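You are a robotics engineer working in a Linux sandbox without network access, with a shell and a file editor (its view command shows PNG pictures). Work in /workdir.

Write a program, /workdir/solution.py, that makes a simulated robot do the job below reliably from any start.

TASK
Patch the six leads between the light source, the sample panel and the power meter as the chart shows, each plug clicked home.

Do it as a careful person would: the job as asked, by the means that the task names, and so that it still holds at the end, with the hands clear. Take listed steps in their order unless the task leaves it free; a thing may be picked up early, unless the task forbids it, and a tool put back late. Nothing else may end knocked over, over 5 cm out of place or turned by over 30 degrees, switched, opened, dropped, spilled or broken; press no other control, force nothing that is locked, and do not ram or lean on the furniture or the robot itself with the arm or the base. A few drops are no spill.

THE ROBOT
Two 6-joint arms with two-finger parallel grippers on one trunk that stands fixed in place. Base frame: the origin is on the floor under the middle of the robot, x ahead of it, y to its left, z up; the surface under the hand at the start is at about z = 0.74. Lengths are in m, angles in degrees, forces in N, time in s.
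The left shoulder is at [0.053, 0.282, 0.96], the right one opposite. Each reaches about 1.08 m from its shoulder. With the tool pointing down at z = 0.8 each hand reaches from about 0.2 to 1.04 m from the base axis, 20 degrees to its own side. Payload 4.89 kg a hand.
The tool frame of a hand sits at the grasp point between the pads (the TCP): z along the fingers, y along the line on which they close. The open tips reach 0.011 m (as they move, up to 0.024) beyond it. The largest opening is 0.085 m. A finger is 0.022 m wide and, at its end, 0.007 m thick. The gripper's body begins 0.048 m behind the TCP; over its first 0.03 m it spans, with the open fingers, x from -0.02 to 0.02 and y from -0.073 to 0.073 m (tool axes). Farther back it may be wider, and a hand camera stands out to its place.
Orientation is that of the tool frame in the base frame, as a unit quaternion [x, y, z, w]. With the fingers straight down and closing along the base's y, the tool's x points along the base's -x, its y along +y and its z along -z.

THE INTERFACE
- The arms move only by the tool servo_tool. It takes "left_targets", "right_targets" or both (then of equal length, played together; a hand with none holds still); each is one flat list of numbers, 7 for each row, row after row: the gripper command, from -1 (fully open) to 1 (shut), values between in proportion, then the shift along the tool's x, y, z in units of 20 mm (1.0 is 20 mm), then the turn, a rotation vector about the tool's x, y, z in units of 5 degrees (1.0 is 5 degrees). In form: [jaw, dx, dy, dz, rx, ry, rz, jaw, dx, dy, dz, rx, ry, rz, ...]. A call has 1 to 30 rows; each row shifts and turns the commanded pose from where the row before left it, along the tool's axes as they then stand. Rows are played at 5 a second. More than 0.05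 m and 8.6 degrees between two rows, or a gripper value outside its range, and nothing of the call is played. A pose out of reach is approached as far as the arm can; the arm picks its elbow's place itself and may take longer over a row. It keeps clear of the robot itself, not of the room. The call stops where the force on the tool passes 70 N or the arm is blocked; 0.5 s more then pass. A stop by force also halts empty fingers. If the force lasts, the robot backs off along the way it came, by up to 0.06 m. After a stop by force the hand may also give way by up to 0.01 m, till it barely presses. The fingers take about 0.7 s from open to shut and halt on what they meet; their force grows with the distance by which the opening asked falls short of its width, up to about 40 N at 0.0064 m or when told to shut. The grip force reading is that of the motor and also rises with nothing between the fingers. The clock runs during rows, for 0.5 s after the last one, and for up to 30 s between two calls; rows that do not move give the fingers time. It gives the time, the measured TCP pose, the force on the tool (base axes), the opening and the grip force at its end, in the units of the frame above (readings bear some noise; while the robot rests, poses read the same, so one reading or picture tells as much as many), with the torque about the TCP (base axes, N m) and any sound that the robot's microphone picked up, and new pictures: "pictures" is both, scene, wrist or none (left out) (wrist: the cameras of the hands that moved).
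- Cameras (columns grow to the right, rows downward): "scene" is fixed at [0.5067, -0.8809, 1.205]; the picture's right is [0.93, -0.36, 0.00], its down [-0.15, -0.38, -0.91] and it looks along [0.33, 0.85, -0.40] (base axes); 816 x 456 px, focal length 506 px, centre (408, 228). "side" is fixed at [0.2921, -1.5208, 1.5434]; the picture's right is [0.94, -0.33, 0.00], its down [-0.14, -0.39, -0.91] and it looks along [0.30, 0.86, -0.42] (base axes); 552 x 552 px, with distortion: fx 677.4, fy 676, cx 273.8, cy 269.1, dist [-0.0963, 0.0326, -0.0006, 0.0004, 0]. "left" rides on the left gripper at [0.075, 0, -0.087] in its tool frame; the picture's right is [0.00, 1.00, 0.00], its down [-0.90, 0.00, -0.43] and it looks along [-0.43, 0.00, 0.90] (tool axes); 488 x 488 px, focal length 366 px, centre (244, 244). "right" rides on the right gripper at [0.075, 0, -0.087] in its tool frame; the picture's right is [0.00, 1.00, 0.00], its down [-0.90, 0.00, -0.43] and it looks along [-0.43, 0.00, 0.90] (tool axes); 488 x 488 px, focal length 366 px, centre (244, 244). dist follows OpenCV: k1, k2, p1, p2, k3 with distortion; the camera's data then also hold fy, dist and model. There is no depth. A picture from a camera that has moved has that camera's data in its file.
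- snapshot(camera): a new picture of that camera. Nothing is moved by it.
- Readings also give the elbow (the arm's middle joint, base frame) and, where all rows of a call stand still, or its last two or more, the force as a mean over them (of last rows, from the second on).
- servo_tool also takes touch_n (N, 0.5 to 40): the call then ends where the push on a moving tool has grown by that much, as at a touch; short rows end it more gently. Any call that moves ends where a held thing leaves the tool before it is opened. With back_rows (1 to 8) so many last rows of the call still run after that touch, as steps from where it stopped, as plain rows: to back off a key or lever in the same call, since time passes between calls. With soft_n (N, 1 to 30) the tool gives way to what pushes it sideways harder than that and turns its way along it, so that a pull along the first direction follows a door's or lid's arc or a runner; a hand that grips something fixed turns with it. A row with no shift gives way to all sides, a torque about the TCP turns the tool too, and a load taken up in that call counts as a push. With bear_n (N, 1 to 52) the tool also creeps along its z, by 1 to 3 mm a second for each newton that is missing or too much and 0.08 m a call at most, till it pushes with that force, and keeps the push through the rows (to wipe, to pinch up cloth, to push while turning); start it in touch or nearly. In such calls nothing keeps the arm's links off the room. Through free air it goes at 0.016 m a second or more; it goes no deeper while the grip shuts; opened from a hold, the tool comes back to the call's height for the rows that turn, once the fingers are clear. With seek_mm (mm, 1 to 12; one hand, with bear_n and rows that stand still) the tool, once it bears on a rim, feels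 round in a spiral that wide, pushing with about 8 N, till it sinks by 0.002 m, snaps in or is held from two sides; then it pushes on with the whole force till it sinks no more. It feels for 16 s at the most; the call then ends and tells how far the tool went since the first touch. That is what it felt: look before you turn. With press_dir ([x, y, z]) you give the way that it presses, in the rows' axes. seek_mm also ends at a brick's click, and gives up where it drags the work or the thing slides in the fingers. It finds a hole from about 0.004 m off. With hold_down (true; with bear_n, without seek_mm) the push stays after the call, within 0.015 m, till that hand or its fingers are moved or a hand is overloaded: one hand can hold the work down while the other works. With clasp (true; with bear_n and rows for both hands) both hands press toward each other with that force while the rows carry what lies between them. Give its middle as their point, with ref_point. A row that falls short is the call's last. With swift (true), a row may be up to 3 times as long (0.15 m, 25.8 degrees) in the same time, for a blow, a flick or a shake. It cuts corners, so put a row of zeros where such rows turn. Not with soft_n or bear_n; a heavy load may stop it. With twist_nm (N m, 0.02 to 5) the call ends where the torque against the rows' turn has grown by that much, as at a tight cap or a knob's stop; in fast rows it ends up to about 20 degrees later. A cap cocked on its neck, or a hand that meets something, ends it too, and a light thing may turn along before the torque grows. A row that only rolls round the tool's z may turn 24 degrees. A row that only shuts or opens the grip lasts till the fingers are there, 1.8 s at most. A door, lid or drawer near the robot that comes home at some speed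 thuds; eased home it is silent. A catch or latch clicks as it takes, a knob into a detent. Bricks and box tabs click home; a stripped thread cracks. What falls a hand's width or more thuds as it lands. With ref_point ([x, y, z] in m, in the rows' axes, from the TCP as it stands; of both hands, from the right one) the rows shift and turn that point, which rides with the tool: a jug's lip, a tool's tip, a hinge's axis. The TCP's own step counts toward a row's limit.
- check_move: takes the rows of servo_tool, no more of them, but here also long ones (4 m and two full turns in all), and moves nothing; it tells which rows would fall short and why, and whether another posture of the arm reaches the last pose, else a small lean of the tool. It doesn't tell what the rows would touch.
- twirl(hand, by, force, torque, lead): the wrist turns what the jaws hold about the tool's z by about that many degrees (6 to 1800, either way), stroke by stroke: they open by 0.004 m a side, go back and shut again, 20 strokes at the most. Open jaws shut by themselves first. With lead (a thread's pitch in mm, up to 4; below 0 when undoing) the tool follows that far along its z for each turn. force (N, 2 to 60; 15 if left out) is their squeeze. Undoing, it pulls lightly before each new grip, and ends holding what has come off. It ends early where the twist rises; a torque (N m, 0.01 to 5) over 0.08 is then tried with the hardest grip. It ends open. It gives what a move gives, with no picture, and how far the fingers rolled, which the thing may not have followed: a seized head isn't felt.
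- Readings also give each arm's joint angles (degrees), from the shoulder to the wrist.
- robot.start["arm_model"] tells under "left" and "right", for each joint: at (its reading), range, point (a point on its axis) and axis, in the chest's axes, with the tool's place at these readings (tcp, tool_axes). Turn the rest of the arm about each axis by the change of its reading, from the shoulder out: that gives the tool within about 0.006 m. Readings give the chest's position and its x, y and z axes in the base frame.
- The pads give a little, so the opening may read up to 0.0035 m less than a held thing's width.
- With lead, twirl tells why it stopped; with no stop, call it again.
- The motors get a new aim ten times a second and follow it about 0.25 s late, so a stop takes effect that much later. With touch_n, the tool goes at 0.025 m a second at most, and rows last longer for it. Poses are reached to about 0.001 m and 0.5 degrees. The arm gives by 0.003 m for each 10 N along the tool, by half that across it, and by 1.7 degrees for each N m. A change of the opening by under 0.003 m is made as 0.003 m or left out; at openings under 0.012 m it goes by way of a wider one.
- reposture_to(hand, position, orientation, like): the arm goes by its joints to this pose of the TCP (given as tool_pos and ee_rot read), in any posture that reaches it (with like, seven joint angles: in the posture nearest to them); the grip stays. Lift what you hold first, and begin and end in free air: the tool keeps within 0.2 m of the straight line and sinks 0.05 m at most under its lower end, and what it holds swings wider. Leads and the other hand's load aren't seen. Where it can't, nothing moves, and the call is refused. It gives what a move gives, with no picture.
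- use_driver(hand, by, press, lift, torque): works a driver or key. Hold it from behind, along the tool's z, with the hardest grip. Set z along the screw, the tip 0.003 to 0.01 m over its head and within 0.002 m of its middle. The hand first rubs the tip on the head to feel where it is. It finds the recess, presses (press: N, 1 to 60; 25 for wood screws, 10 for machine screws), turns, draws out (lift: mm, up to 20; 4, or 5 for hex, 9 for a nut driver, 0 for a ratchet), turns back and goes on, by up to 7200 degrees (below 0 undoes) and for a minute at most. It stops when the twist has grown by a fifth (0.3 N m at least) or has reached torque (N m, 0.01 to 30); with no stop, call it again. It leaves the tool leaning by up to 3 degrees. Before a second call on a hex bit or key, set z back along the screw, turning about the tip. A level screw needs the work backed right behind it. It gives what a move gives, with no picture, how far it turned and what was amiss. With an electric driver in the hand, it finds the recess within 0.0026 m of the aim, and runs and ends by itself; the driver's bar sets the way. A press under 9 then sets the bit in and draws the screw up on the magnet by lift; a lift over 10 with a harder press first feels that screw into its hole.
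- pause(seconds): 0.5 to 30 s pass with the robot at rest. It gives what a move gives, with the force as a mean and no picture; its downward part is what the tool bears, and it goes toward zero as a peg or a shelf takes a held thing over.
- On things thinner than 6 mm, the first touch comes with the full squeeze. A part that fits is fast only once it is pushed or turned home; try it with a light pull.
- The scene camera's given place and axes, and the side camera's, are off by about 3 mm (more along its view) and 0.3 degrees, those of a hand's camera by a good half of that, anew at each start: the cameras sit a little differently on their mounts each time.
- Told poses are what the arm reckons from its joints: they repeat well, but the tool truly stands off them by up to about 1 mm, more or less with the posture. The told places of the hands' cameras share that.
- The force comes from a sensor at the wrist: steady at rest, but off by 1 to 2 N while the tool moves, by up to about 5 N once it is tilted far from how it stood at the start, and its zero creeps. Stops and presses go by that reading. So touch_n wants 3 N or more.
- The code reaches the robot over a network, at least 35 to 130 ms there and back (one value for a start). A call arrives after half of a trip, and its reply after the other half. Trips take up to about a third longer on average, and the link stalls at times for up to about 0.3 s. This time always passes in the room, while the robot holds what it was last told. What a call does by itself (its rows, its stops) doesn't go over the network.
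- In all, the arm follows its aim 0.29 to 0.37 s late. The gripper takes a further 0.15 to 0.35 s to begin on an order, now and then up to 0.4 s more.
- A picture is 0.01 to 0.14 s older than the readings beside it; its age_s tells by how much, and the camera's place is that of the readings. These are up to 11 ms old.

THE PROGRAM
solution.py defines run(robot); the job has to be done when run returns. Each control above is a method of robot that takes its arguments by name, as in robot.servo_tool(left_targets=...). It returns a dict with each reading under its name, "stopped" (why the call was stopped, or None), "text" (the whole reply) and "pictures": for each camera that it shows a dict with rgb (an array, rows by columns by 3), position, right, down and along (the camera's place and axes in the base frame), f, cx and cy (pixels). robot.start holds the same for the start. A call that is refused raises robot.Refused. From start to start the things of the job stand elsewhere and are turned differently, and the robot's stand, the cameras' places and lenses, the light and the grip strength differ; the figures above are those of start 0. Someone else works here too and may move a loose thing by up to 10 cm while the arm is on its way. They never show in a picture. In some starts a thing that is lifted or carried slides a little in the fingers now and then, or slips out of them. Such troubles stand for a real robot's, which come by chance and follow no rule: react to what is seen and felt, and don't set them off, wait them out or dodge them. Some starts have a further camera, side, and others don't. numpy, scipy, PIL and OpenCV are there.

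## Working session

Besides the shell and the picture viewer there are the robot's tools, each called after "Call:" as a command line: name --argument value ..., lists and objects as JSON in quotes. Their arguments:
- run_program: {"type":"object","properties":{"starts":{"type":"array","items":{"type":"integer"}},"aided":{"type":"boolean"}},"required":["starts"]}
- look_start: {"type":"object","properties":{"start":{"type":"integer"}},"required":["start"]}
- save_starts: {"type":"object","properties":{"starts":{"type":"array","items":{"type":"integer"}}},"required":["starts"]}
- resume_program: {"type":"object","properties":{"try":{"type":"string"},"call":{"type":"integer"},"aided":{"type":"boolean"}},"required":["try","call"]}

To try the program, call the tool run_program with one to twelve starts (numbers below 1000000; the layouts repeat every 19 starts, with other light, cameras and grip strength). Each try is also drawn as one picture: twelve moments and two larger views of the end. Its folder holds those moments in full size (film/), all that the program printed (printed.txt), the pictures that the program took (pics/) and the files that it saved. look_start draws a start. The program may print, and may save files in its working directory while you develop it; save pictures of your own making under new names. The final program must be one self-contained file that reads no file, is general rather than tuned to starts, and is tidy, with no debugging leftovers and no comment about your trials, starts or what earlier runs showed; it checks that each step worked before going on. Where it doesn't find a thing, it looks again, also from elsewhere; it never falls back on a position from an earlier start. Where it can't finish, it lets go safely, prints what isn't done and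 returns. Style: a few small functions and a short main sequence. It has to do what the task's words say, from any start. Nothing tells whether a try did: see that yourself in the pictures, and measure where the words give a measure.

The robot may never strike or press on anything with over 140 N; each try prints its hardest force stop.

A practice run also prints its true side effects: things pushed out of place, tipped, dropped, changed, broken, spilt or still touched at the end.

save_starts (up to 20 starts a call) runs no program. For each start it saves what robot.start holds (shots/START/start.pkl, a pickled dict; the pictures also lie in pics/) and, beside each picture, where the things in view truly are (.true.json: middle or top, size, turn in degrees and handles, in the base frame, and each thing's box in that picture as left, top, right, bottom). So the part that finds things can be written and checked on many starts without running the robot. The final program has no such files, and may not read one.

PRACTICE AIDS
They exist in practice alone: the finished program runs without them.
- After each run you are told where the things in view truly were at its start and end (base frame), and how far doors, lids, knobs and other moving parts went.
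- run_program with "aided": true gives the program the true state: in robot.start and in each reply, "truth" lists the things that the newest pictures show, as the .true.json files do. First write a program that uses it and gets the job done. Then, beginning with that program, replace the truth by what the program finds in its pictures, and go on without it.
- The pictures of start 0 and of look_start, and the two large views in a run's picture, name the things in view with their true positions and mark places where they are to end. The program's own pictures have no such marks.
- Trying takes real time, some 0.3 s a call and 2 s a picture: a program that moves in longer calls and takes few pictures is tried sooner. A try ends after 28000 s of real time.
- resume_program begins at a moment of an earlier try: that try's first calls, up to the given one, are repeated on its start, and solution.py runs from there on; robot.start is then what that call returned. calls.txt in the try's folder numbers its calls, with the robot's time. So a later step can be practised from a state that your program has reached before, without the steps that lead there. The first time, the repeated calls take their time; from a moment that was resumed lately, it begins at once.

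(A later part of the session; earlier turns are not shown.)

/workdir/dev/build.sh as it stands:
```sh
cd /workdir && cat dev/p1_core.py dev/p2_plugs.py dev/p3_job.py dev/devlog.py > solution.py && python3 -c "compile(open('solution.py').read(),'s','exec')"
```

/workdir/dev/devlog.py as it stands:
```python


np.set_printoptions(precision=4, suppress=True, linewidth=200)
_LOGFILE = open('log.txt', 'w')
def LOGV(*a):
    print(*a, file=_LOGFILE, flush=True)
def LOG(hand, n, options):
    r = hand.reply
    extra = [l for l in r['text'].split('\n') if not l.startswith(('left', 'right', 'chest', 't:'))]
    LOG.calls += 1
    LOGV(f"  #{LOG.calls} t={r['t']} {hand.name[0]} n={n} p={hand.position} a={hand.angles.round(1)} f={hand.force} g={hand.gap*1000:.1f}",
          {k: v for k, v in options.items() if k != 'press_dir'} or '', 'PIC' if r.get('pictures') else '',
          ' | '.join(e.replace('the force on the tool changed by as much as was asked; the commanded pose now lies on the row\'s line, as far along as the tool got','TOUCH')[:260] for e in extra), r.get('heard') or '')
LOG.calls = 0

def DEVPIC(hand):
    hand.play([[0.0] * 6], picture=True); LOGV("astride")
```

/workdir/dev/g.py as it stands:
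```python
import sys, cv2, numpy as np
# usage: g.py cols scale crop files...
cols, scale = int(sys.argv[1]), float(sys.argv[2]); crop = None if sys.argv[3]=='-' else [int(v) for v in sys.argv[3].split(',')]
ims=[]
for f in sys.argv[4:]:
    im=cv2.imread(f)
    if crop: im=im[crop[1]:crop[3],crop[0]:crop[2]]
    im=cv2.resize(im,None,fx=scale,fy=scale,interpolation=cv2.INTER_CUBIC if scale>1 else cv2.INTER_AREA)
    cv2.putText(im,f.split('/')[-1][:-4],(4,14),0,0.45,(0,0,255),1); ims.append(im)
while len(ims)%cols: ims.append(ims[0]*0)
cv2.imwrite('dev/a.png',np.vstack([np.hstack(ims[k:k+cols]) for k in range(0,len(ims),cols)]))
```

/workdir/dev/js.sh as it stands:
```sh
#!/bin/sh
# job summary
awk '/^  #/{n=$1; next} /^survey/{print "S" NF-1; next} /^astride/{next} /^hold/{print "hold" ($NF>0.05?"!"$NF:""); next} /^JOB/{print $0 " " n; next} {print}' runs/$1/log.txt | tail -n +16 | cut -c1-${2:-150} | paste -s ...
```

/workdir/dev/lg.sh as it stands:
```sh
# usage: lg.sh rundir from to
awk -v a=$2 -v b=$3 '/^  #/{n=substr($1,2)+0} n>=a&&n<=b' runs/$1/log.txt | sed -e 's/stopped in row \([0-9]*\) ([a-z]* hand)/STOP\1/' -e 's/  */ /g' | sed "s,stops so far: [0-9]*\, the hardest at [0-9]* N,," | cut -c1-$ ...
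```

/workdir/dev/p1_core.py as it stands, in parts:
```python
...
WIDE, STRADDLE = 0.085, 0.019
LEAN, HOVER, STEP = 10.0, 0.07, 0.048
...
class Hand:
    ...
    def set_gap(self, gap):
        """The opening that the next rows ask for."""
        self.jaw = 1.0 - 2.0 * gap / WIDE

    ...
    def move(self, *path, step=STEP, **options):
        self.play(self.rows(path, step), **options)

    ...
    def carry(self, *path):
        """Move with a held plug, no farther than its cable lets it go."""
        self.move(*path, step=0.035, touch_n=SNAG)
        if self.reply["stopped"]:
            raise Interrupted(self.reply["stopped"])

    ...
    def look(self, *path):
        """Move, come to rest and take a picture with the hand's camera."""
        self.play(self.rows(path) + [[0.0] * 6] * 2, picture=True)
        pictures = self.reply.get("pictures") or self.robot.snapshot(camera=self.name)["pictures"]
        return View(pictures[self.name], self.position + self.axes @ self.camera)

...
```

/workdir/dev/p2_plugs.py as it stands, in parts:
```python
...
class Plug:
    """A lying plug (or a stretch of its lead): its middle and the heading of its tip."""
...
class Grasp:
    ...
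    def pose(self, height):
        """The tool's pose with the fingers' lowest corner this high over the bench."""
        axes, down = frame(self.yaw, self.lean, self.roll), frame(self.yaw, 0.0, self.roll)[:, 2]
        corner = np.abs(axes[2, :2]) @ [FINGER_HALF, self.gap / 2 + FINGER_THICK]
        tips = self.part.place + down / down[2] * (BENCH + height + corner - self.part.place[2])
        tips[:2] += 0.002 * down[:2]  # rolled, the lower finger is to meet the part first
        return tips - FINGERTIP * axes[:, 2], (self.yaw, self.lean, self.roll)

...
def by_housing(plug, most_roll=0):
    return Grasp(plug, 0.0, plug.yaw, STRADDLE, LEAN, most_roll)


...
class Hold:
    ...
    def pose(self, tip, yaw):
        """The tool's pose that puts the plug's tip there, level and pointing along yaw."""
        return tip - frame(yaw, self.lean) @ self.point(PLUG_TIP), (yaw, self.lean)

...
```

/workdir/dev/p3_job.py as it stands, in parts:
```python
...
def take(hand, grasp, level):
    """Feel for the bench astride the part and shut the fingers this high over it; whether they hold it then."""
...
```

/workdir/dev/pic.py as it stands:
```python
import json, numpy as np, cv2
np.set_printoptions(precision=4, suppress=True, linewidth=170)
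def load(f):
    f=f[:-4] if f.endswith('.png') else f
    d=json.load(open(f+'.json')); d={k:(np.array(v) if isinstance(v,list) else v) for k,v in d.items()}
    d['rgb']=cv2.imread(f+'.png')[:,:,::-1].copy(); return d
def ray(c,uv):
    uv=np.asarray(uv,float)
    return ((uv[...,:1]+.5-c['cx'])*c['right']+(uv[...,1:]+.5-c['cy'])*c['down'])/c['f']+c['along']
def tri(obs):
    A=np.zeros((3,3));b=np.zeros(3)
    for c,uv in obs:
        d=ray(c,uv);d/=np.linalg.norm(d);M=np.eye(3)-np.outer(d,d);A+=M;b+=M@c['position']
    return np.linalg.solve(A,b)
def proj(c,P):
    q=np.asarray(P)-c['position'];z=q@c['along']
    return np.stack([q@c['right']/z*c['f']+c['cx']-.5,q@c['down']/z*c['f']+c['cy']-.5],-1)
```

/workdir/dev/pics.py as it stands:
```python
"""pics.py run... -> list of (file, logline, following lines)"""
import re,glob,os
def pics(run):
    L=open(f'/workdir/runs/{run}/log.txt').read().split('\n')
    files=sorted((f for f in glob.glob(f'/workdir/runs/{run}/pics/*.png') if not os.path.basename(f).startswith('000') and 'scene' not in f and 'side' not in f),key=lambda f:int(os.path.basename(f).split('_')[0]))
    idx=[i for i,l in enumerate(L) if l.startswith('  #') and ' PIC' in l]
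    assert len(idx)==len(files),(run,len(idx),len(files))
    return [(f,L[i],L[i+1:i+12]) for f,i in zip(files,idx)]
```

View /workdir/dev/b.png

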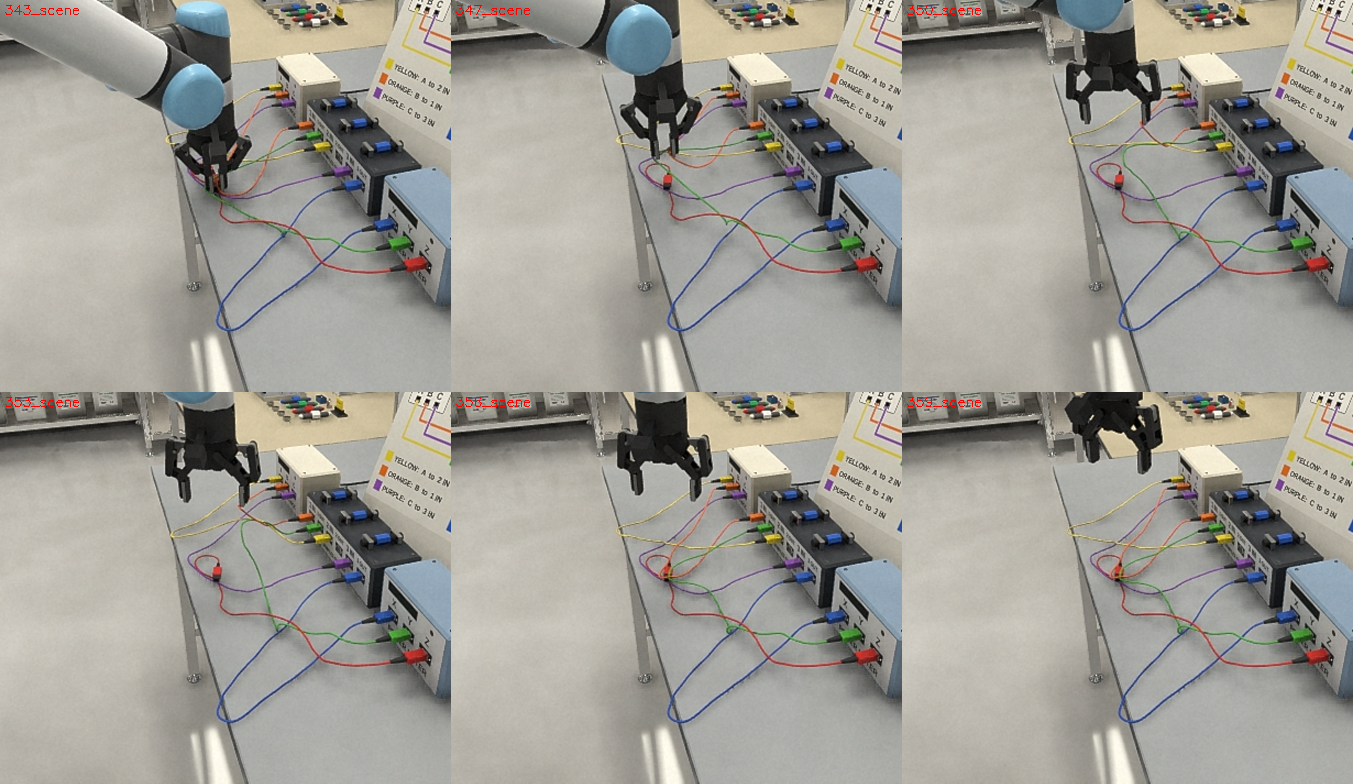

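View /workdir/dev/a.png

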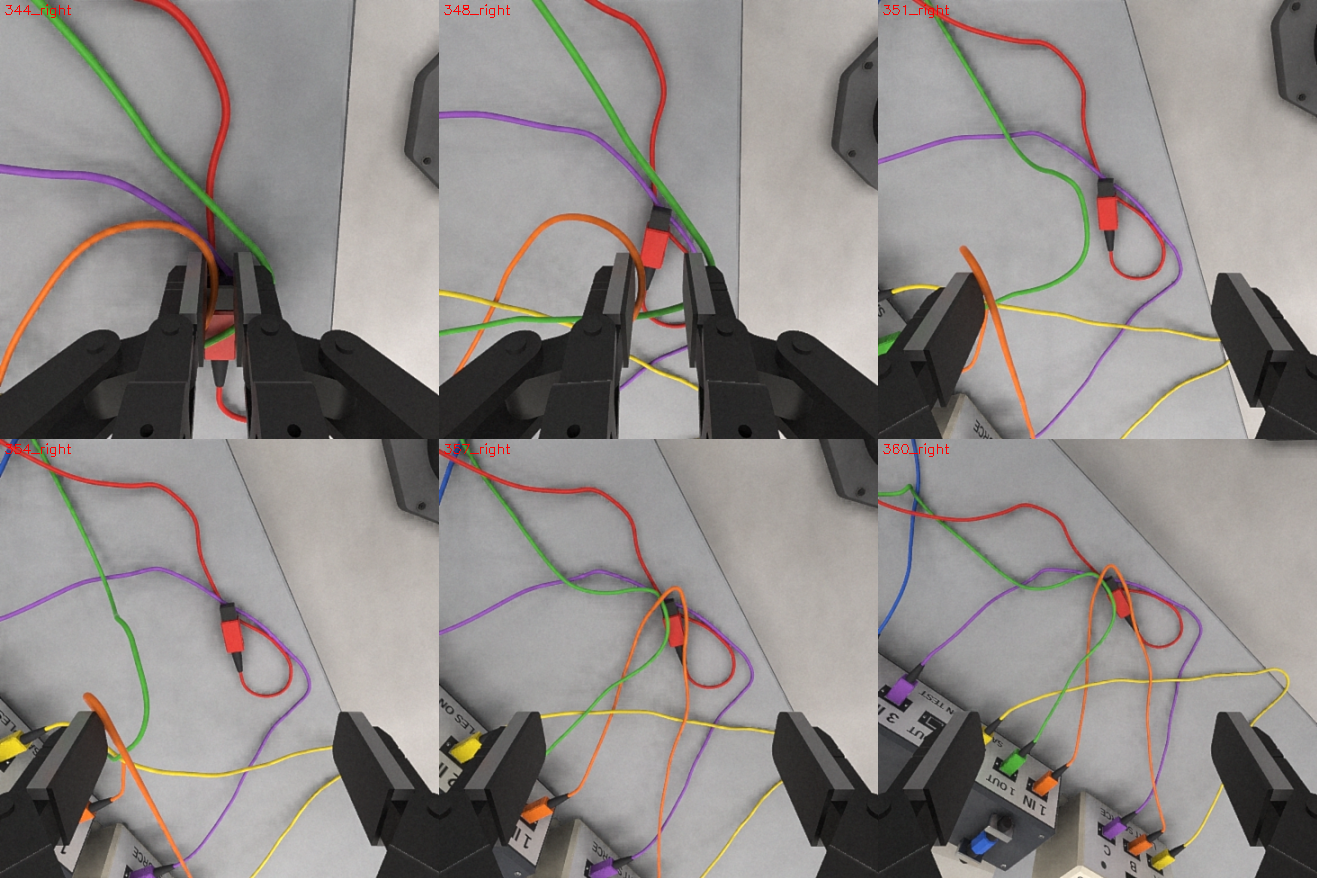

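```bash
cd /workdir; sh dev/js.sh 014_start20 | cut -c1-200; sh dev/lg.sh 014_start20 138 168 210
```

```text
S12 
JOB purple C left -0.024 -18.0 #10 close (0.8132,0.1216,-90.7,1.66,) grasp -0.024 -15.0 slide (0.783,0.111,-91) touch 0.2 gap 8.0 S12 
JOB purple C left #22 close (0.7845,0.1116,-89.8,1.57,) grasp 0.0 3.0 touch 2.4 gap 14.3 relay S12 
JOB purple C left #33 close (0.7446,0.1470,-94.2,1.67,) touch 0.6 gap 14.3 hold fed 5.0 pushed C snap 11.6 S11 
JOB orange B left #46 close (0.7804,-0.0682,62.3,1.63,) touch 0.5 gap 14.3 hold fed 5.3 pushed B snap 11.7 S10 
JOB orange 1 IN right #59 close (0.7793,-0.1388,48.8,1.62,) touch 0.3 gap 14.3 hold fed 6.7 pushed 1 IN snap 13.2 S9 
JOB purple 3 IN right -0.024 18.0 #73 close (0.7796,0.0554,-79.8,1.43,) grasp -0.024 15.0 slide (0.755,0.035,-80) touch -0.1 gap 8.0 S9 
JOB purple 3 IN right 0.031 -0.0 #84 close (0.7546,0.0350,-80.6,1.55,True) grasp 0.031 -0.0 slide (0.777,-0.004,-81) touch 0.4 gap 11.5 S9 
JOB purple 3 IN right #94 close (0.7779,-0.0044,-80.7,1.62,) touch 0.3 gap 14.3 hold fed 5.6 pushed 3 IN snap 12.1 S8 
JOB blue X right #107 close (0.6281,-0.2349,104.1,1.66,) touch 0.4 gap 14.3 hold fed 5.5 pushed X snap 12.1 S7 
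JOB blue 3 OUT right #120 close (0.6866,-0.2456,95.3,1.64,) touch 2.6 gap 14.3 hold fed 5.5 pushed 3 OUT snap 12.4 S6 
JOB yellow 2 IN left #133 close (0.6274,0.0953,-98.4,1.54,) touch 3.3 gap 14.3 hold fed 5.2 pushed 2 IN snap 11.9 S5 
JOB yellow A left #149 close (0.6613,0.1518,75.1,1.46,) touch 2.9 gap 14.3 draw on hold fed -10.6 hold fed -10.2 S5 
JOB yellow A left #166 close (0.7791,0.2669,4.9,1.43,) touch 0.7 gap 14.3 hold fed -10.0 hold fed -4.2 S5 
JOB yellow A left 0.031 0.0 #184 close S5 
JOB red 2 OUT left 0.0 9.0 #188 close (0.7702,0.1667,-97.7,1.49,) grasp 0.0 9.0 touch 0.2 gap 15.0 draw on relay S5 
JOB red 2 OUT left -0.024 0.0 #202 close (0.7454,0.1467,-106.6,1.69,) grasp -0.024 0.0 slide (0.742,0.127,-107) touch 0.6 gap 8.4 S5 
JOB red 2 OUT left #214 close (0.7421,0.1286,-104.2,1.64,) touch 0.4 gap 14.3 hold fed 5.2 pushed 2 OUT snap 11.5 S4 
JOB red Z right #227 close (0.7060,0.0325,-79.7,1.48,) touch 1.6 gap 14.3 draw on hold fed 5.7 pushed Z snap 12.2 S3 
JOB green Y right #242 close (0.6725,-0.1314,103.6,1.52,) touch 0.4 gap 14.3 draw on hold fed 5.4 pushed Y snap 11.8 S2 
JOB green 1 OUT right #256 close (0.7177,-0.1821,109.8,1.66,) touch 0.2 gap 14.3 hold fed 5.3 pushed 1 OUT snap 11.9 S1 
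JOB yellow A left -0.024 -0.0 #269 close S1 
JOB yellow A left -0.024 -0.0 #272 close S1 
JOB yellow A left #274 close S1 
JOB yellow A left -0.024 -0.0 #276 close S1 
JOB yellow A left #278 close S1 
JOB yellow A left -0.046 -0.0 #280 grasp -0.046 -0.0 slide (0.709,0.025,6) touch 3.2 gap 1.0 S1 
JOB yellow A left -0.061 -0.0 #288 grasp -0.061 -0.0 slide (0.709,0.026,-2) touch 2.9 gap 1.0 S1 
JOB yellow A left -0.024 -0.0 #296 close S1 
JOB yellow A left #298 close S1 
JOB yellow A left -0.024 -0.0 #300 close S1 
JOB yellow A left #302 close S1 
JOB yellow A left -0.076 -0.0 #304 grasp -0.076 -0.0 slide (0.722,0.017,-1) touch 2.7 gap 0.7 S1 
JOB yellow A left -0.024 -0.0 #312 close (0.7569,-0.0124,-8.6,1.12,True) grasp -0.024 -0.0 slide (0.715,0.003,-9) touch 9.1 S1 
JOB yellow A left #319 close S1 
JOB yellow A left -0.024 -0.0 #321 close S1 
JOB yellow A left #323 close S1 
JOB yellow A left #325 close S1 
JOB yellow A left #327 close S1 
JOB yellow A left -0.024 -0.0 #329 close S1 
JOB yellow A left -0.024 -0.0 #331 close (0.7575,-0.0121,-6.6,1.13,True) grasp -0.024 -0.0 slide (0.715,0.003,-7) touch 7.9 S1 inspect A 0.0 0.0 inspect B 1.0 1.0 inspect C 1.0 1.0 inspect 1 IN 1.0 1.
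 #138 t=347.4 l n=1 p=[0.6275 0.0999 0.7693] a=[-98.2 9.9 0.1] f=[-0.1 -0.3 0.9] g=18.9 
 #139 t=349.0 l n=1 p=[0.628 0.0999 0.7696] a=[-98.2 9.9 -0.3] f=[-0.9 0.4 2.3] g=14.3 
gap 14.3
 #140 t=360.7 l n=15 p=[ 0.7891 -0.029 0.8296] a=[-0. 9.9 -0.2] f=[-0.2 1.1 -0.2] g=14.3 {'touch_n': 8.0} 
 #141 t=361.9 l n=2 p=[ 0.7888 -0.0291 0.8296] a=[ 0.1 9.9 -0.2] f=[-0.2 0.9 -0.3] g=14.3 PIC 
hold yellow [286.2 341.6] [-0.1986 -0.1032 0.3101] [0.0053 0.0445] foreign 0.000
 #142 t=366.0 l n=16 p=[ 0.8245 -0.0289 0.8101] a=[ 0. 10.2 0.2] f=[-4.2 1.5 1.7] g=14.3 {'touch_n': 12} 
fed 5.2
 #143 t=367.6 l n=4 p=[ 0.8315 -0.029 0.8105] a=[0.1 9.5 0.1] f=[-21.4 7. 3.4] g=14.3 {'touch_n': 40} heard: snap snap
pushed 2 IN snap 11.9
 #144 t=368.6 l n=1 p=[ 0.8313 -0.0289 0.8102] a=[ 0.2 10. -0.2] f=[-3.7 2.8 0.2] g=14.3 
 #145 t=370.0 l n=1 p=[ 0.8332 -0.0291 0.8101] a=[ 0.1 10.4 -0.4] f=[ 0. 0.9 -0.2] g=21.3 
 #146 t=371.2 l n=2 p=[ 0.8324 -0.0291 0.88 ] a=[ 0.1 10.4 -0.4] f=[-0.2 1. -0.3] g=21.3 
 #147 t=373.6 l n=8 p=[ 0.6661 -0.0507 1.1102] a=[0.1 0. 0.3] f=[-0.1 0.5 0.2] g=85.1 PIC 
 #148 t=375.8 l n=5 p=[ 0.6647 -0.0507 1.1099] a=[ -0.4 0.1 -22.1] f=[-0.5 0.5 -0.1] g=85.1 PIC 
 #149 t=378.2 l n=7 p=[ 0.6647 -0.0108 1.1104] a=[ 0.1 -0.1 16.7] f=[0.1 0.1 0.1] g=85.1 PIC 
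survey r(0.704,0.034,-92,1.3) y(0.661,0.152,76,1.4) g(0.671,-0.131,102,1.5) g(0.714,-0.185,101,1.4) r(0.717,0.094,-69,1.2)
JOB yellow A left 0.0 0.0
 #150 t=382.7 l n=17 p=[0.6599 0.1495 0.8347] a=[75.5 10. -0. ] f=[-0.2 -0.1 0.3] g=18.9 PIC 
close (0.6613,0.1518,75.1,1.46,False)
grasp 0.0 0.0
 #151 t=384.2 l n=3 p=[0.6603 0.1477 0.7862] a=[75. 10. 0.] f=[0.3 0.5 0.4] g=18.9 
 #152 t=386.0 l n=1 p=[0.6602 0.1477 0.7682] a=[75. 10. -0.2] f=[0.1 0.4 2.3] g=18.9 {'touch_n': 4} STOP1: TOUCH 
touch 2.9
 #153 t=387.0 l n=1 p=[0.6602 0.1476 0.7686] a=[75.4 10. 0.4] f=[0.6 0.4 1. ] g=19.2 
 #154 t=388.6 l n=1 p=[0.6603 0.1476 0.7686] a=[75.4 10. 0.4] f=[0.8 0.5 0.9] g=14.3 
gap 14.3
draw on
 #155 t=391.8 l n=3 p=[0.6731 0.1966 0.7801] a=[75.5 10. 0.4] f=[ 0.4 0.1 -0.2] g=14.3 {'touch_n': 8.0} 
 #156 t=400.0 l n=13 p=[0.7899 0.2549 0.83 ] a=[-0.1 10.2 0.4] f=[0.2 1.2 0.1] g=14.3 {'touch_n': 8.0} 
 #157 t=401.2 l n=2 p=[0.7897 0.2549 0.8299] a=[-0.1 10.2 0.4] f=[0.3 1.2 0.1] g=14.3 PIC 
hold yellow [284.4 341.6] [-1.0079 -0.4424 -0.6927] [0.1423 0.0746] foreign 0.000
 #158 t=404.8 l n=17 p=[0.8108 0.2552 0.8106] a=[-0.2 9.3 0. ] f=[-7.1 1.3 3.1] g=14.3 {'touch_n': 12} STOP14: TOUCH 
fed -10.6
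 #159 t=407.4 l n=2 p=[0.7926 0.2565 0.8281] a=[-0.2 9.4 -0.1] f=[-0.3 1. -0.9] g=14.3 {'touch_n': 8.0} 
 #160 t=408.5 l n=2 p=[0.7927 0.2565 0.8282] a=[-0.2 9.4 -0.1] f=[-0.3 1. -0.9] g=14.3 PIC 
hold yellow [284.4 341.5] [-0.0442 -0.0214 0.0371] [0.0027 0.0077] foreign 0.000
 #161 t=412.2 l n=16 p=[0.8114 0.255 0.8107] a=[ 0.3 8.8 -0. ] f=[-6.8 0.9 1.6] g=14.3 {'touch_n': 12} STOP14: TOUCH 
fed -10.2
 #162 t=417.0 l n=4 p=[0.7738 0.2699 0.7817] a=[-0.1 9.9 -0.3] f=[-0.6 0.9 0.1] g=14.3 {'touch_n': 8.0} 
 #163 t=418.8 l n=1 p=[0.7727 0.2691 0.7687] a=[-0.2 9.5 -0.2] f=[0.6 1.3 1.4] g=14.3 {'touch_n': 3} STOP1: TOUCH 
 #164 t=420.1 l n=1 p=[0.7727 0.269 0.7687] a=[-0.2 9.6 0.4] f=[0.3 0.9 0. ] g=21.3 
 #165 t=421.3 l n=2 p=[0.7731 0.269 0.8379] a=[-0.2 9.6 0.4] f=[0.4 0.4 0.2] g=21.3 
 #166 t=424.5 l n=12 p=[ 0.6664 -0.0503 1.1123] a=[-0. -0.1 0. ] f=[ 0.1 0.5 -0.1] g=85.1 PIC 
survey r(0.705,0.033,-93,1.6) r(0.767,0.168,-126,1.5) y(0.779,0.262,2,1.1) g(0.671,-0.131,103,1.5) g(0.715,-0.185,101,1.4)
JOB yellow A left 0.0 0.0
 #167 t=428.5 l n=13 p=[0.7743 0.2611 0.834 ] a=[ 2.6 9.9 -0.2] f=[-0.3 0.8 0. ] g=19.2 PIC 
close (0.7791,0.2669,4.9,1.43,False)
grasp 0.0 0.0
 #168 t=430.0 l n=3 p=[0.7753 0.2673 0.785 ] a=[ 4.7 9.7 -0.2] f=[0.3 1. 0.2] g=19.2 
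```

View /workdir/runs/014_start20/film.png

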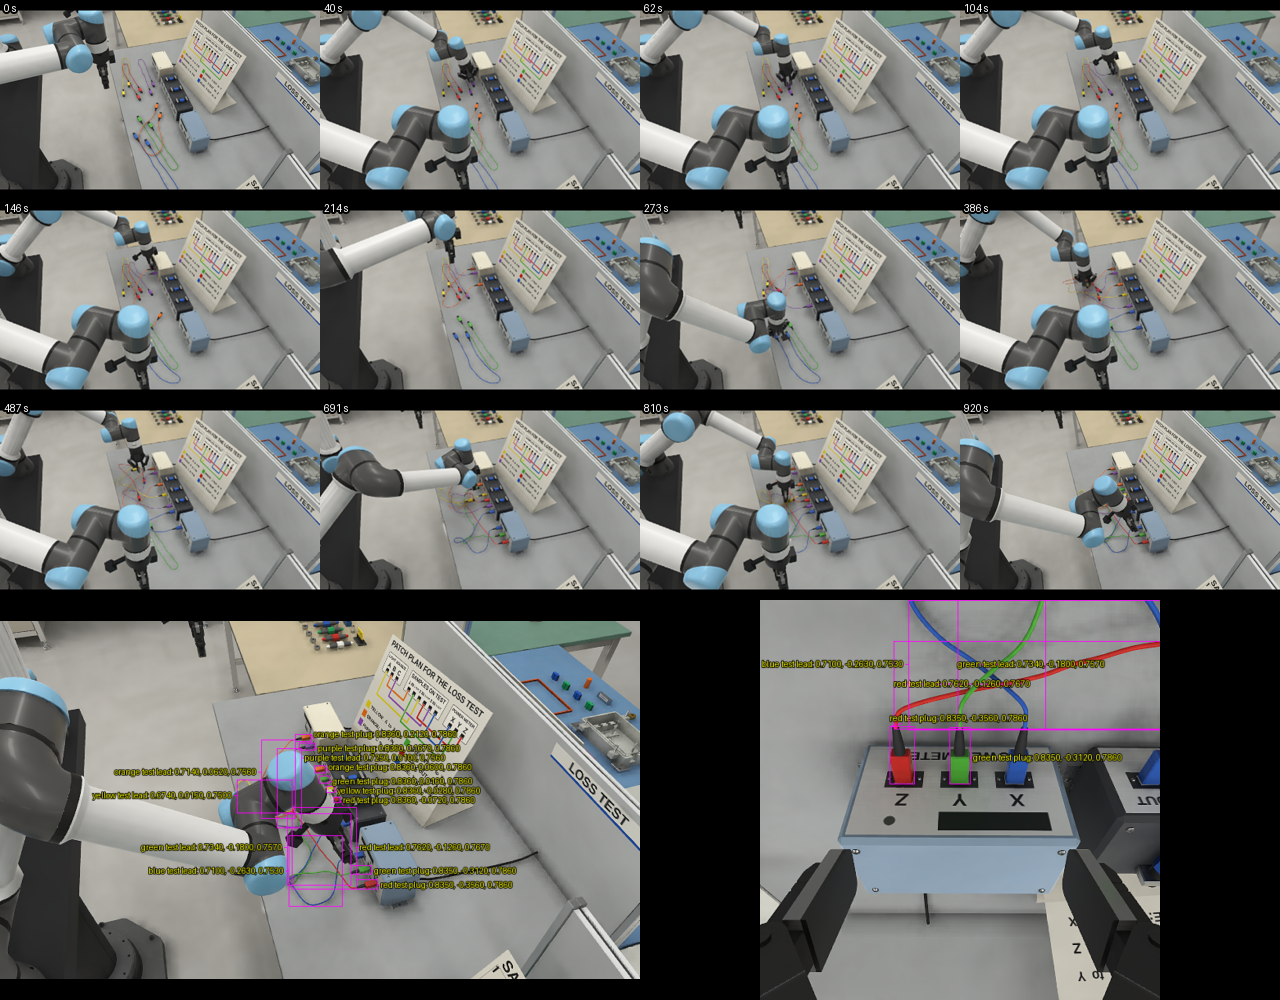

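```bash
cd /workdir; grep "^survey" runs/014_start20/log.txt | grep -o "y([^)]*)\( y([^)]*)\)\?" | uniq | head -30; sh dev/lg.sh 014_start20 169 187 190; grep -c . runs/014_start20/calls.txt
```

```text
y(0.629,0.094,-98,1.6) y(0.674,0.163,-98,1.6)
y(0.627,0.094,-98,1.6) y(0.672,0.162,-98,1.5)
y(0.627,0.094,-98,1.6) y(0.671,0.162,-98,1.5)
y(0.626,0.094,-98,1.6) y(0.671,0.162,-98,1.5)
y(0.627,0.094,-98,1.6) y(0.671,0.162,-98,1.5)
y(0.629,0.095,-98,1.6) y(0.674,0.163,-98,1.5)
y(0.629,0.094,-98,1.6) y(0.674,0.163,-98,1.5)
y(0.629,0.095,-99,1.6) y(0.668,0.163,-103,1.5)
y(0.629,0.094,-99,1.6) y(0.667,0.163,-104,1.6)
y(0.629,0.094,-99,1.6) y(0.668,0.163,-103,1.5)
y(0.661,0.152,76,1.4)
y(0.779,0.262,2,1.1)
y(0.741,0.280,-172,1.1)
y(0.741,0.280,-174,1.1)
y(0.754,0.268,45,1.2)
y(0.757,0.270,-135,1.2)
y(0.755,0.155,176,1.1)
y(0.759,-0.013,6,1.1)
y(0.760,-0.013,-0,1.0)
y(0.758,-0.012,-0,1.0)
y(0.755,-0.012,-1,0.9)
y(0.755,-0.012,-0,0.9)
y(0.755,-0.013,-0,0.9)
y(0.755,-0.012,0,0.9)
y(0.755,-0.013,6,1.0)
y(0.755,-0.012,-2,0.9)
y(0.756,-0.012,-2,0.9)
y(0.756,-0.012,-1,0.9)
y(0.756,-0.011,-2,0.9)
y(0.756,-0.012,-1,0.9)
 #169 t=431.9 l n=1 p=[0.775 0.2661 0.766 ] a=[ 5.1 10. 0.1] f=[0.1 1.5 1.2] g=19.2 {'touch_n': 4} STOP1: TOUCH 
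touch 0.7
 #170 t=432.9 l n=1 p=[0.775 0.2671 0.7688] a=[ 4.6 10.1 0.2] f=[ 0.2 1.1 -0.5] g=19.2 
 #171 t=434.2 l n=1 p=[0.775 0.267 0.7687] a=[ 4.6 10.1 0.2] f=[ 0. 0.9 -0.3] g=14.3 
gap 14.3
 #172 t=439.1 l n=4 p=[0.7906 0.2554 0.8289] a=[ 0.2 10. -0.2] f=[-0.3 1.5 0.4] g=14.3 {'touch_n': 8.0} 
 #173 t=440.3 l n=2 p=[0.7905 0.2554 0.8289] a=[ 0.2 10. -0.2] f=[-0.6 1.4 0.3] g=14.3 PIC 
hold yellow [283.7 340.7] [-1.0293 -0.4585 -0.5181] [0.1354 0.0888] foreign 0.000
 #174 t=443.9 l n=16 p=[0.8117 0.255 0.8107] a=[0. 9.3 0.1] f=[-6.5 1.2 2.1] g=14.3 {'touch_n': 12} STOP14: TOUCH 
fed -10.0
 #175 t=446.5 l n=2 p=[0.7937 0.2554 0.8287] a=[-0. 10.1 -0.1] f=[-0.6 0.8 0. ] g=14.3 {'touch_n': 8.0} 
 #176 t=447.7 l n=2 p=[0.7937 0.2554 0.8288] a=[-0. 10.1 -0.1] f=[-0.5 1. -0.2] g=14.3 PIC 
hold yellow [283.6 340.7] [ 0.0084 0.0076 -0.1035] [ 0.0045 -0.0079] foreign 0.000
 #177 t=451.6 l n=16 p=[0.8176 0.2563 0.8087] a=[-0. 9.1 0. ] f=[-2.6 1.2 -0.3] g=14.3 {'touch_n': 12} STOP16: TOUCH 
fed -4.2
 #178 t=458.5 l n=6 p=[0.7282 0.2894 0.7835] a=[-0.3 10.1 0. ] f=[-0.1 1.1 -0.2] g=14.3 {'touch_n': 8.0} 
 #179 t=460.1 l n=1 p=[0.7273 0.2887 0.7687] a=[0.2 9.3 0.2] f=[0.8 1. 1. ] g=14.3 {'touch_n': 3} STOP1: TOUCH 
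 #180 t=461.5 l n=1 p=[0.7273 0.2887 0.7687] a=[0.2 9.3 0.2] f=[0.4 0.9 0.5] g=21.3 
 #181 t=462.7 l n=2 p=[0.7272 0.289 0.8384] a=[0.2 9.3 0.2] f=[0.3 0.3 0. ] g=21.3 
 #182 t=465.9 l n=12 p=[ 0.6625 -0.0505 1.111 ] a=[-0.2 0.1 0. ] f=[-0.2 0.6 0.2] g=85.1 PIC 
 #183 t=468.1 l n=5 p=[ 0.6656 -0.0505 1.1104] a=[ -0.1 0. -22. ] f=[-0.5 0.1 -0.3] g=85.1 PIC 
 #184 t=470.5 l n=7 p=[ 0.6646 -0.0106 1.1098] a=[ 0.4 0.1 17. ] f=[0.5 0.5 0.6] g=85.1 PIC 
survey r(0.704,0.033,-93,1.5) r(0.768,0.164,-99,1.5) g(0.670,-0.131,102,1.5) g(0.714,-0.185,101,1.4) y(0.741,0.280,-172,1.1)
JOB yellow A left 0.031 0.0
 #185 t=474.0 l n=12 p=[0.7418 0.2797 0.8324] a=[ 7.9 -0.1 -0.3] f=[-0.2 -0.2 0.3] g=19.2 PIC 
close
 #186 t=477.3 l n=12 p=[ 0.6637 -0.0514 1.1087] a=[-0.1 0.2 0.2] f=[0.2 0.3 0.3] g=85.1 PIC 
 #187 t=479.5 l n=5 p=[ 0.6651 -0.0507 1.1109] a=[ 0.2 -0.4 -21.8] f=[-0.8 0. -0.4] g=85.1 PIC 
357
```

```bash
cd /workdir; for r in runs/014_*; do grep -B1 "^snag" $r/log.txt | grep "#" | sed -e 's/  */ /g' -e "s/{.*}//" -e 's/stops so far[^|]*//' | cut -c1-170 | sed "s,^,${r#runs/014_start} ,"; done
```

```text
14  #194 t=531.0 r n=7 p=[ 0.7536 -0.2078 0.8297] a=[61.7 10.2 0.1] f=[ 0.3 0.1 -0.4] g=0.0  stopped in row 3 (right hand): the held thing left the tool; the commanded pose 
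15  #159 t=405.7 r n=1 p=[ 0.6817 -0.0568 0.7718] a=[61.7 10.5 -0.5] f=[ 0.5 -0.5 6.3] g=14.0  stopped in row 1 (right hand): TOUCH 
16  #16 t=35.4 r n=9 p=[ 0.6752 -0.2955 0.8272] a=[45.7 10.4 -0. ] f=[ 0.1 0. -0.4] g=0.0  stopped in row 2 (right hand): the held thing left the tool; the commanded pose is
16  #231 t=599.0 r n=11 p=[ 0.8142 -0.0957 0.8262] a=[ 3.7 9.7 -0.7] f=[-0.3 -2.7 -1. ] g=14.4  stopped in row 11 (right hand): TOUCH 
23  #209 t=555.2 r n=14 p=[ 0.7963 -0.0828 0.8289] a=[-23.8 9.8 0.3] f=[-0.5 0.6 -0.2] g=14.3  stopped in row 11 (right hand): TOUCH 
23  #244 t=653.2 r n=18 p=[ 0.816 -0.0828 0.8291] a=[-20.5 10.1 0.2] f=[ 0.3 -0.3 -0.8] g=14.3  stopped in row 8 (right hand): TOUCH 
23  #256 t=690.0 r n=16 p=[ 0.8081 -0.1186 0.8293] a=[-22.1 10.4 0.3] f=[-0.2 -0.3 -0.2] g=14.3  stopped in row 7 (right hand): TOUCH 
23  #268 t=726.4 r n=15 p=[ 0.8051 -0.1212 0.8297] a=[-25.3 9.8 0.2] f=[-0.4 -0.6 0. ] g=14.3  stopped in row 7 (right hand): TOUCH 
31  #162 t=444.7 r n=18 p=[ 0.8055 -0.2109 0.8288] a=[-30.9 9.9 0.1] f=[0.8 5.1 0.4] g=14.4  stopped in row 10 (right hand): TOUCH 
31  #214 t=604.3 l n=15 p=[ 0.7542 -0.0996 0.8308] a=[-125.1 10.2 8.9] f=[ 2.9 -4.4 -0.7] g=14.7  stopped in row 8 (left hand): TOUCH 
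```

```bash
cd /workdir; grep -n "fingers" runs/014_start20/log.txt; sed -n '9,24p' runs/014_start20/log.txt | cut -c1-200; cat dev/off.py; grep -n "373.6\|378.2" runs/014_start20/calls.txt
```

```text
5:fingers [298.6 298.5] 118.4 369.0 [ 75.4877  -0.0249 -87.7796]
10:fingers [304.  304.4] 117.7 368.7 [ 76.8481   0.0434 -86.8784]
  #8 t=19.3 r n=6 p=[ 0.7598 -0.1195  0.9294] a=[-0.  34.9 -0.1] f=[-1.4 -1.9  0.1] g=85.1  PIC  
fingers [304.  304.4] 117.7 368.7 [ 76.8481   0.0434 -86.8784]
A -0.0 {'left': array([0.8554, 0.2555, 0.7852])}
 B -0.0 {'left': array([0.8554, 0.2115, 0.7852])}
 C -0.0 {'left': array([0.8554, 0.1675, 0.7852])}
 1 IN 0.0 {'left': array([0.8549, 0.0593, 0.7858])}
 1 OUT 0.0 {'left': array([0.8549, 0.0152, 0.786 ]), 'right': array([0.8559, 0.0155, 0.7866])}
 2 IN 0.0 {'left': array([ 0.8548, -0.0288,  0.7859]), 'right': array([ 0.8557, -0.0285,  0.7867])}
 2 OUT 0.0 {'left': array([ 0.8549, -0.0728,  0.7859]), 'right': array([ 0.8556, -0.0725,  0.7866])}
 3 IN 0.0 {'left': array([ 0.8549, -0.1168,  0.7858]), 'right': array([ 0.8552, -0.1166,  0.7867])}
 3 OUT 0.0 {'left': array([ 0.8548, -0.1608,  0.7859]), 'right': array([ 0.8553, -0.1605,  0.7865])}
 X -0.2 {'right': array([ 0.8556, -0.2691,  0.7868])}
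 Y -0.2 {'right': array([ 0.8555, -0.3131,  0.7868])}
 Z -0.2 {'right': array([ 0.8553, -0.3571,  0.7868])}

  #9 t=21.4 r n=6 p=[ 0.7249 -0.0214  1.0004] a=[-0.1 65.1  0.3] f=[-1.3 -2.2 -1.6] g=85.1  PIC  
import sys, glob, pickle, json, time, os, re
sys.path.insert(0,'/workdir/dev')
from pic import load
from pics import pics
os.chdir('/tmp'); exec(open('/workdir/solution.py').read()); os.chdir('/workdir')
def LOGV(*a): print(*a)
class Rb: start=pickle.load(open('/workdir/shots/0/start.pkl','rb'))
def nums(s): return np.array([float(x) for x in s.replace(',',' ').split()])
def state(line):
    h=Hand(Rb,'left' if line.split()[2]=='l' else 'right')
    h.position=nums(re.search(r'p=\[(.*?)\]',line)[1]); h.axes=frame(*nums(re.search(r'a=\[(.*?)\]',line)[1])); return h
def shifts(run):
    L=[l for l in open(f'/workdir/runs/{run}/log.txt') if l.startswith('fingers')]
    S={n:nums(re.findall(r'\[(.*?)\]',l)[-1])/1000 for n,l in zip(('left','right'),L)}
    if int(run[:3])<14:
        P=pics(run)
        for n,k in (('left',2),('right',5)):
            h=state(P[k][1]); p=load(P[k][0]); S[n]=(np.array(p['position'])+S[n]@np.array([p[q] for q in ('right','down','along')])-h.position)@h.axes
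    return S
def views(run):
    S=shifts(run)
    for f,l,nx in pics(run):
        h=state(l); yield f,h,View(load(f),h.position+h.axes@S[h.name]),nx
147:147 373.6 s servo_tool
149:149 378.2 s servo_tool
```

```bash
cd /workdir; cat > dev/dbg_tail.py <<'EOF'

def run(robot):
    hand = Hand(robot, "left"); hand.camera = np.array([75.4877, -0.0249, -87.7796]) / 1000
    hand.look((np.array([0.6661, -0.0507, 1.11]), (0.0, 0.0)))
    plug = Plug("yellow", np.array([0.6613, 0.1518, 0.7455]), 75.1)
    grasp = by_housing(plug)
    hand.set_gap(STRADDLE)
    hand.look(grasp.pose(HOVER + 0.05), grasp.pose(HOVER))
    take(hand, grasp, 0.0035)
    hand.look()
    hand.carry((np.array([0.6731, 0.1966, 0.7801]), (75.5, 10.0)), (np.array([0.6731, 0.1966, 0.83]), (75.5, 10.0)), (np.array([0.7899, 0.2549, 0.83]), (0.0, 10.0)))
    hand.look()
    hand.move((np.array([0.80, 0.2549, 0.81]), (0.0, 10.0)))
    hand.look()
    robot.snapshot(camera='scene')
EOF
cat dev/p1_core.py dev/p2_plugs.py dev/p3_job.py dev/devlog.py dev/dbg_tail.py > solution.py
```

```text
(no output)
```

Call:
resume_program --try "014_start20" --call 149

```text
start 20: the program ran to its end; ended at 405 s after 12 calls; force stops 0; side effects: wl yellow b is still touched; picture: runs/016_start20/film.png
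truly, at the start (base frame, m): yellow test lead middle [0.677, 0.296, 0.742]; yellow test plug middle [0.627, 0.096, 0.745], turned 172.0 degrees; yellow test plug middle [0.672, 0.165, 0.745], turned 173.0 degrees; orange test lead middle [0.705, -0.241, 0.744]; orange test plug middle [0.781, -0.069, 0.745], turned -28.0 degrees; orange test plug middle [0.779, -0.141, 0.745], turned -28.0 degrees; purple test lead middle [0.796, 0.255, 0.742]; purple test plug middle [0.782, 0.058, 0.745], turned 180.0 degrees; purple test plug middle [0.814, 0.123, 0.745], turned 180.0 degrees; green test lead middle [0.729, -0.324, 0.742]; green test plug middle [0.672, -0.133, 0.745], turned 12.0 degrees; green test plug middle [0.717, -0.19, 0.745], turned 12.0 degrees; red test lead middle [0.69, 0.232, 0.743]; red test plug middle [0.702, 0.039, 0.745], turned -171.0 degrees; red test plug middle [0.726, 0.095, 0.745], turned -172.0 degrees; blue test lead middle [0.69, -0.427, 0.742]
truly, at the end (base frame, m): yellow test lead middle [0.745, 0.166, 0.758]; yellow test plug middle [0.836, -0.028, 0.786], turned -90.0 degrees; yellow test plug middle [0.813, 0.255, 0.787], turned 90.0 degrees; orange test lead middle [0.697, 0.079, 0.755]; orange test plug middle [0.836, 0.212, 0.786], turned -90.0 degrees; orange test plug middle [0.836, 0.06, 0.786], turned -90.0 degrees; purple test lead middle [0.711, 0.042, 0.755]; purple test plug middle [0.836, -0.116, 0.786], turned -90.0 degrees; purple test plug middle [0.836, 0.167, 0.786], turned -90.0 degrees; green test lead middle [0.727, -0.322, 0.742]; green test plug middle [0.672, -0.132, 0.745], turned 13.0 degrees; green test plug middle [0.716, -0.186, 0.745], turned 11.0 degrees; red test lead middle [0.78, 0.231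, 0.755]; red test plug middle [0.706, 0.034, 0.745], turned 174.0 degrees; red test plug middle [0.746, 0.138, 0.747], turned 139.0 degrees; blue test lead middle [0.685, -0.18, 0.756]
```

```bash
cd /workdir; ls runs/016*/pics; P=runs/016_start20/pics; python3 dev/g.py 3 1.0 - $P/*left.png
```

```text
185_left.json
185_left.png
186_left.json
186_left.png
187_left.json
187_left.png
193_left.json
193_left.png
195_left.json
195_left.png
197_left.json
197_left.png
198_scene.json
198_scene.png
```

View /workdir/dev/a.png

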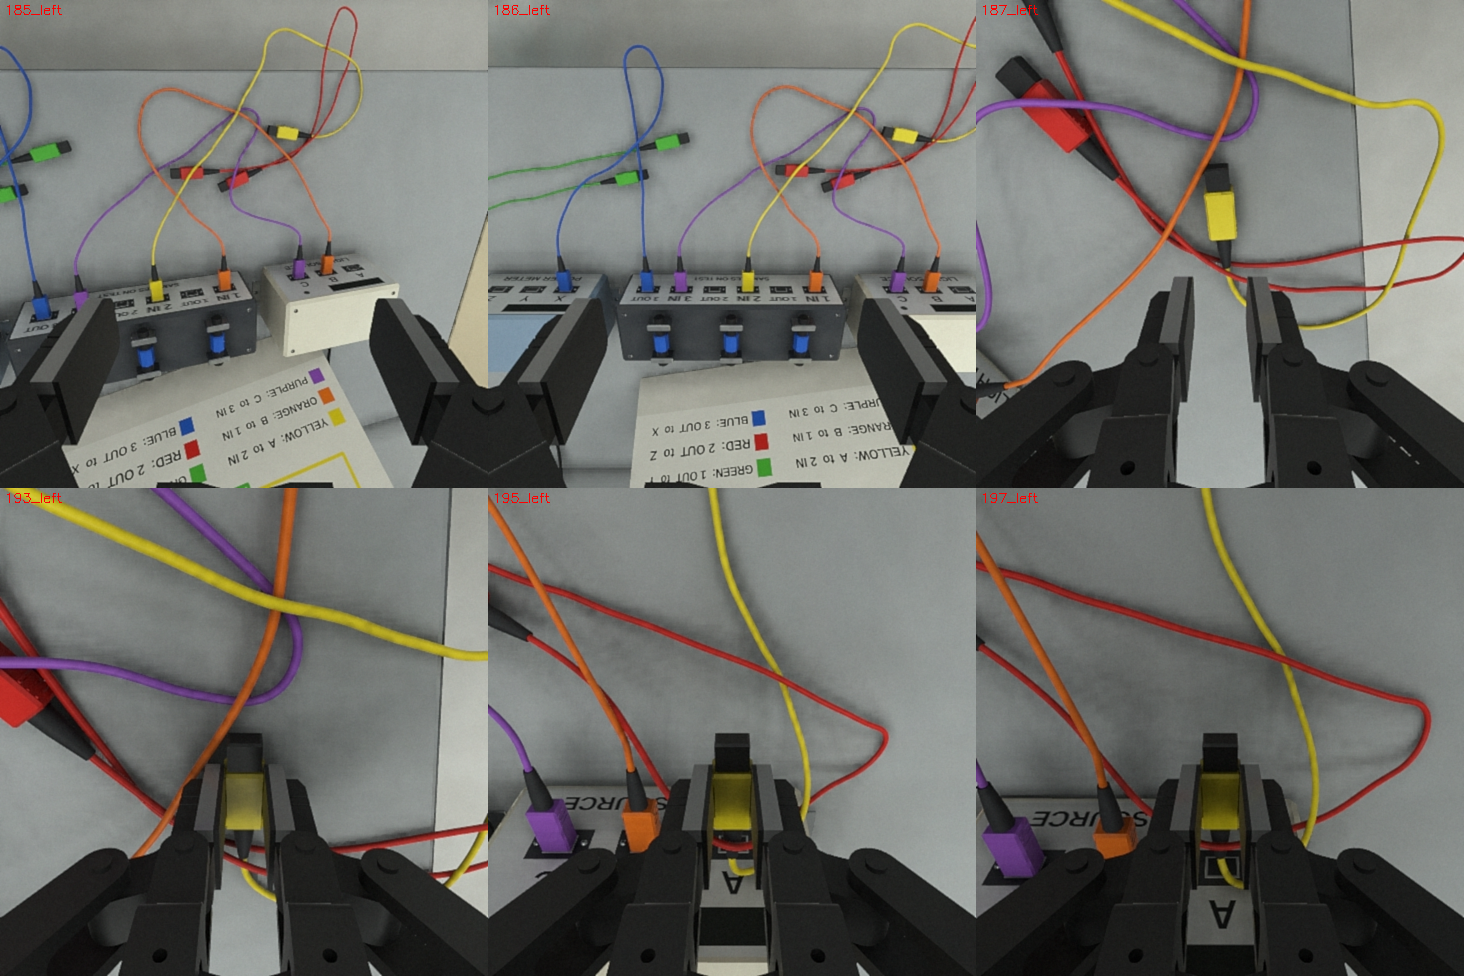

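```bash
cd /workdir; sh dev/build.sh; cat dev/pic.py dev/pics.py; cat runs/016_start20/log.txt | cut -c1-150; ls shots | head -40; ls shots/0 shots/0/pics; ls pics | head
```

```text
import json, numpy as np, cv2
np.set_printoptions(precision=4, suppress=True, linewidth=170)
def load(f):
    f=f[:-4] if f.endswith('.png') else f
    d=json.load(open(f+'.json')); d={k:(np.array(v) if isinstance(v,list) else v) for k,v in d.items()}
    d['rgb']=cv2.imread(f+'.png')[:,:,::-1].copy(); return d
def ray(c,uv):
    uv=np.asarray(uv,float)
    return ((uv[...,:1]+.5-c['cx'])*c['right']+(uv[...,1:]+.5-c['cy'])*c['down'])/c['f']+c['along']
def tri(obs):
    A=np.zeros((3,3));b=np.zeros(3)
    for c,uv in obs:
        d=ray(c,uv);d/=np.linalg.norm(d);M=np.eye(3)-np.outer(d,d);A+=M;b+=M@c['position']
    return np.linalg.solve(A,b)
def proj(c,P):
    q=np.asarray(P)-c['position'];z=q@c['along']
    return np.stack([q@c['right']/z*c['f']+c['cx']-.5,q@c['down']/z*c['f']+c['cy']-.5],-1)
"""pics.py run... -> list of (file, logline, following lines)"""
import re,glob,os
def pics(run):
    L=open(f'/workdir/runs/{run}/log.txt').read().split('\n')
    files=sorted((f for f in glob.glob(f'/workdir/runs/{run}/pics/*.png') if not os.path.basename(f).startswith('000') and 'scene' not in f and 'side' not in f),key=lambda f:int(os.path.basename(f).split('_')[0]))
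    idx=[i for i,l in enumerate(L) if l.startswith('  #') and ' PIC' in l]
    assert len(idx)==len(files),(run,len(idx),len(files))
    return [(f,L[i],L[i+1:i+12]) for f,i in zip(files,idx)]
  #1 t=380.0 l n=5 p=[ 0.6664 -0.051   1.1093] a=[0.1 0.  0.1] f=[-0.5  0.1 -0.3] g=85.1  PIC  
  #2 t=383.8 l n=15 p=[0.6605 0.1484 0.8357] a=[74.8 10.   0. ] f=[ 0.   0.9 -0.2] g=18.9  PIC  
  #3 t=385.3 l n=3 p=[0.6605 0.1472 0.7857] a=[75.3 10.   0.1] f=[ 0.1 -0.1  0.1] g=18.9    
  #4 t=387.1 l n=1 p=[0.6605 0.1482 0.7679] a=[75.3  9.9  0. ] f=[0.2 0.6 2.6] g=18.9 {'touch_n': 4}  stopped in row 1 (left hand): TOUCH 
touch 2.6
  #5 t=388.0 l n=1 p=[0.6597 0.1482 0.768 ] a=[74.8 10.   0. ] f=[1.1 1.  1.2] g=19.2    
  #6 t=389.6 l n=1 p=[0.6597 0.1482 0.7681] a=[74.8 10.   0. ] f=[0.2 0.7 0.6] g=14.3    
gap 14.3
  #7 t=390.8 l n=2 p=[0.6597 0.1482 0.7681] a=[74.8 10.   0. ] f=[0.2 0.4 0.6] g=14.3  PIC  
  #8 t=400.9 l n=13 p=[0.7896 0.2546 0.8308] a=[ 0.1 10.1 -0.1] f=[0.1 0.8 0. ] g=14.3 {'touch_n': 8.0}   
  #9 t=402.1 l n=2 p=[0.7895 0.2547 0.8307] a=[ 0.1 10.1 -0.1] f=[0.  0.8 0.1] g=14.3  PIC  
  #10 t=403.2 l n=1 p=[0.7996 0.255  0.8107] a=[-0.  10.  -0.1] f=[-1.1  0.4  0.1] g=14.3    
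  #11 t=404.4 l n=2 p=[0.8    0.2547 0.8102] a=[ 0.1 10.1 -0.1] f=[-0.8  0.7  0.1] g=14.3  PIC  
0
1
10
11
12
13
14
15
16
17
18
2
3
4
5
6
7
8
9
shots/0:
pics
start.pkl

shots/0/pics:
000_left.json
000_left.png
000_left.true.json
000_right.json
000_right.png
000_right.true.json
000_scene.json
000_scene.png
000_scene.true.json
000_side.json
000_side.png
000_side.true.json
```

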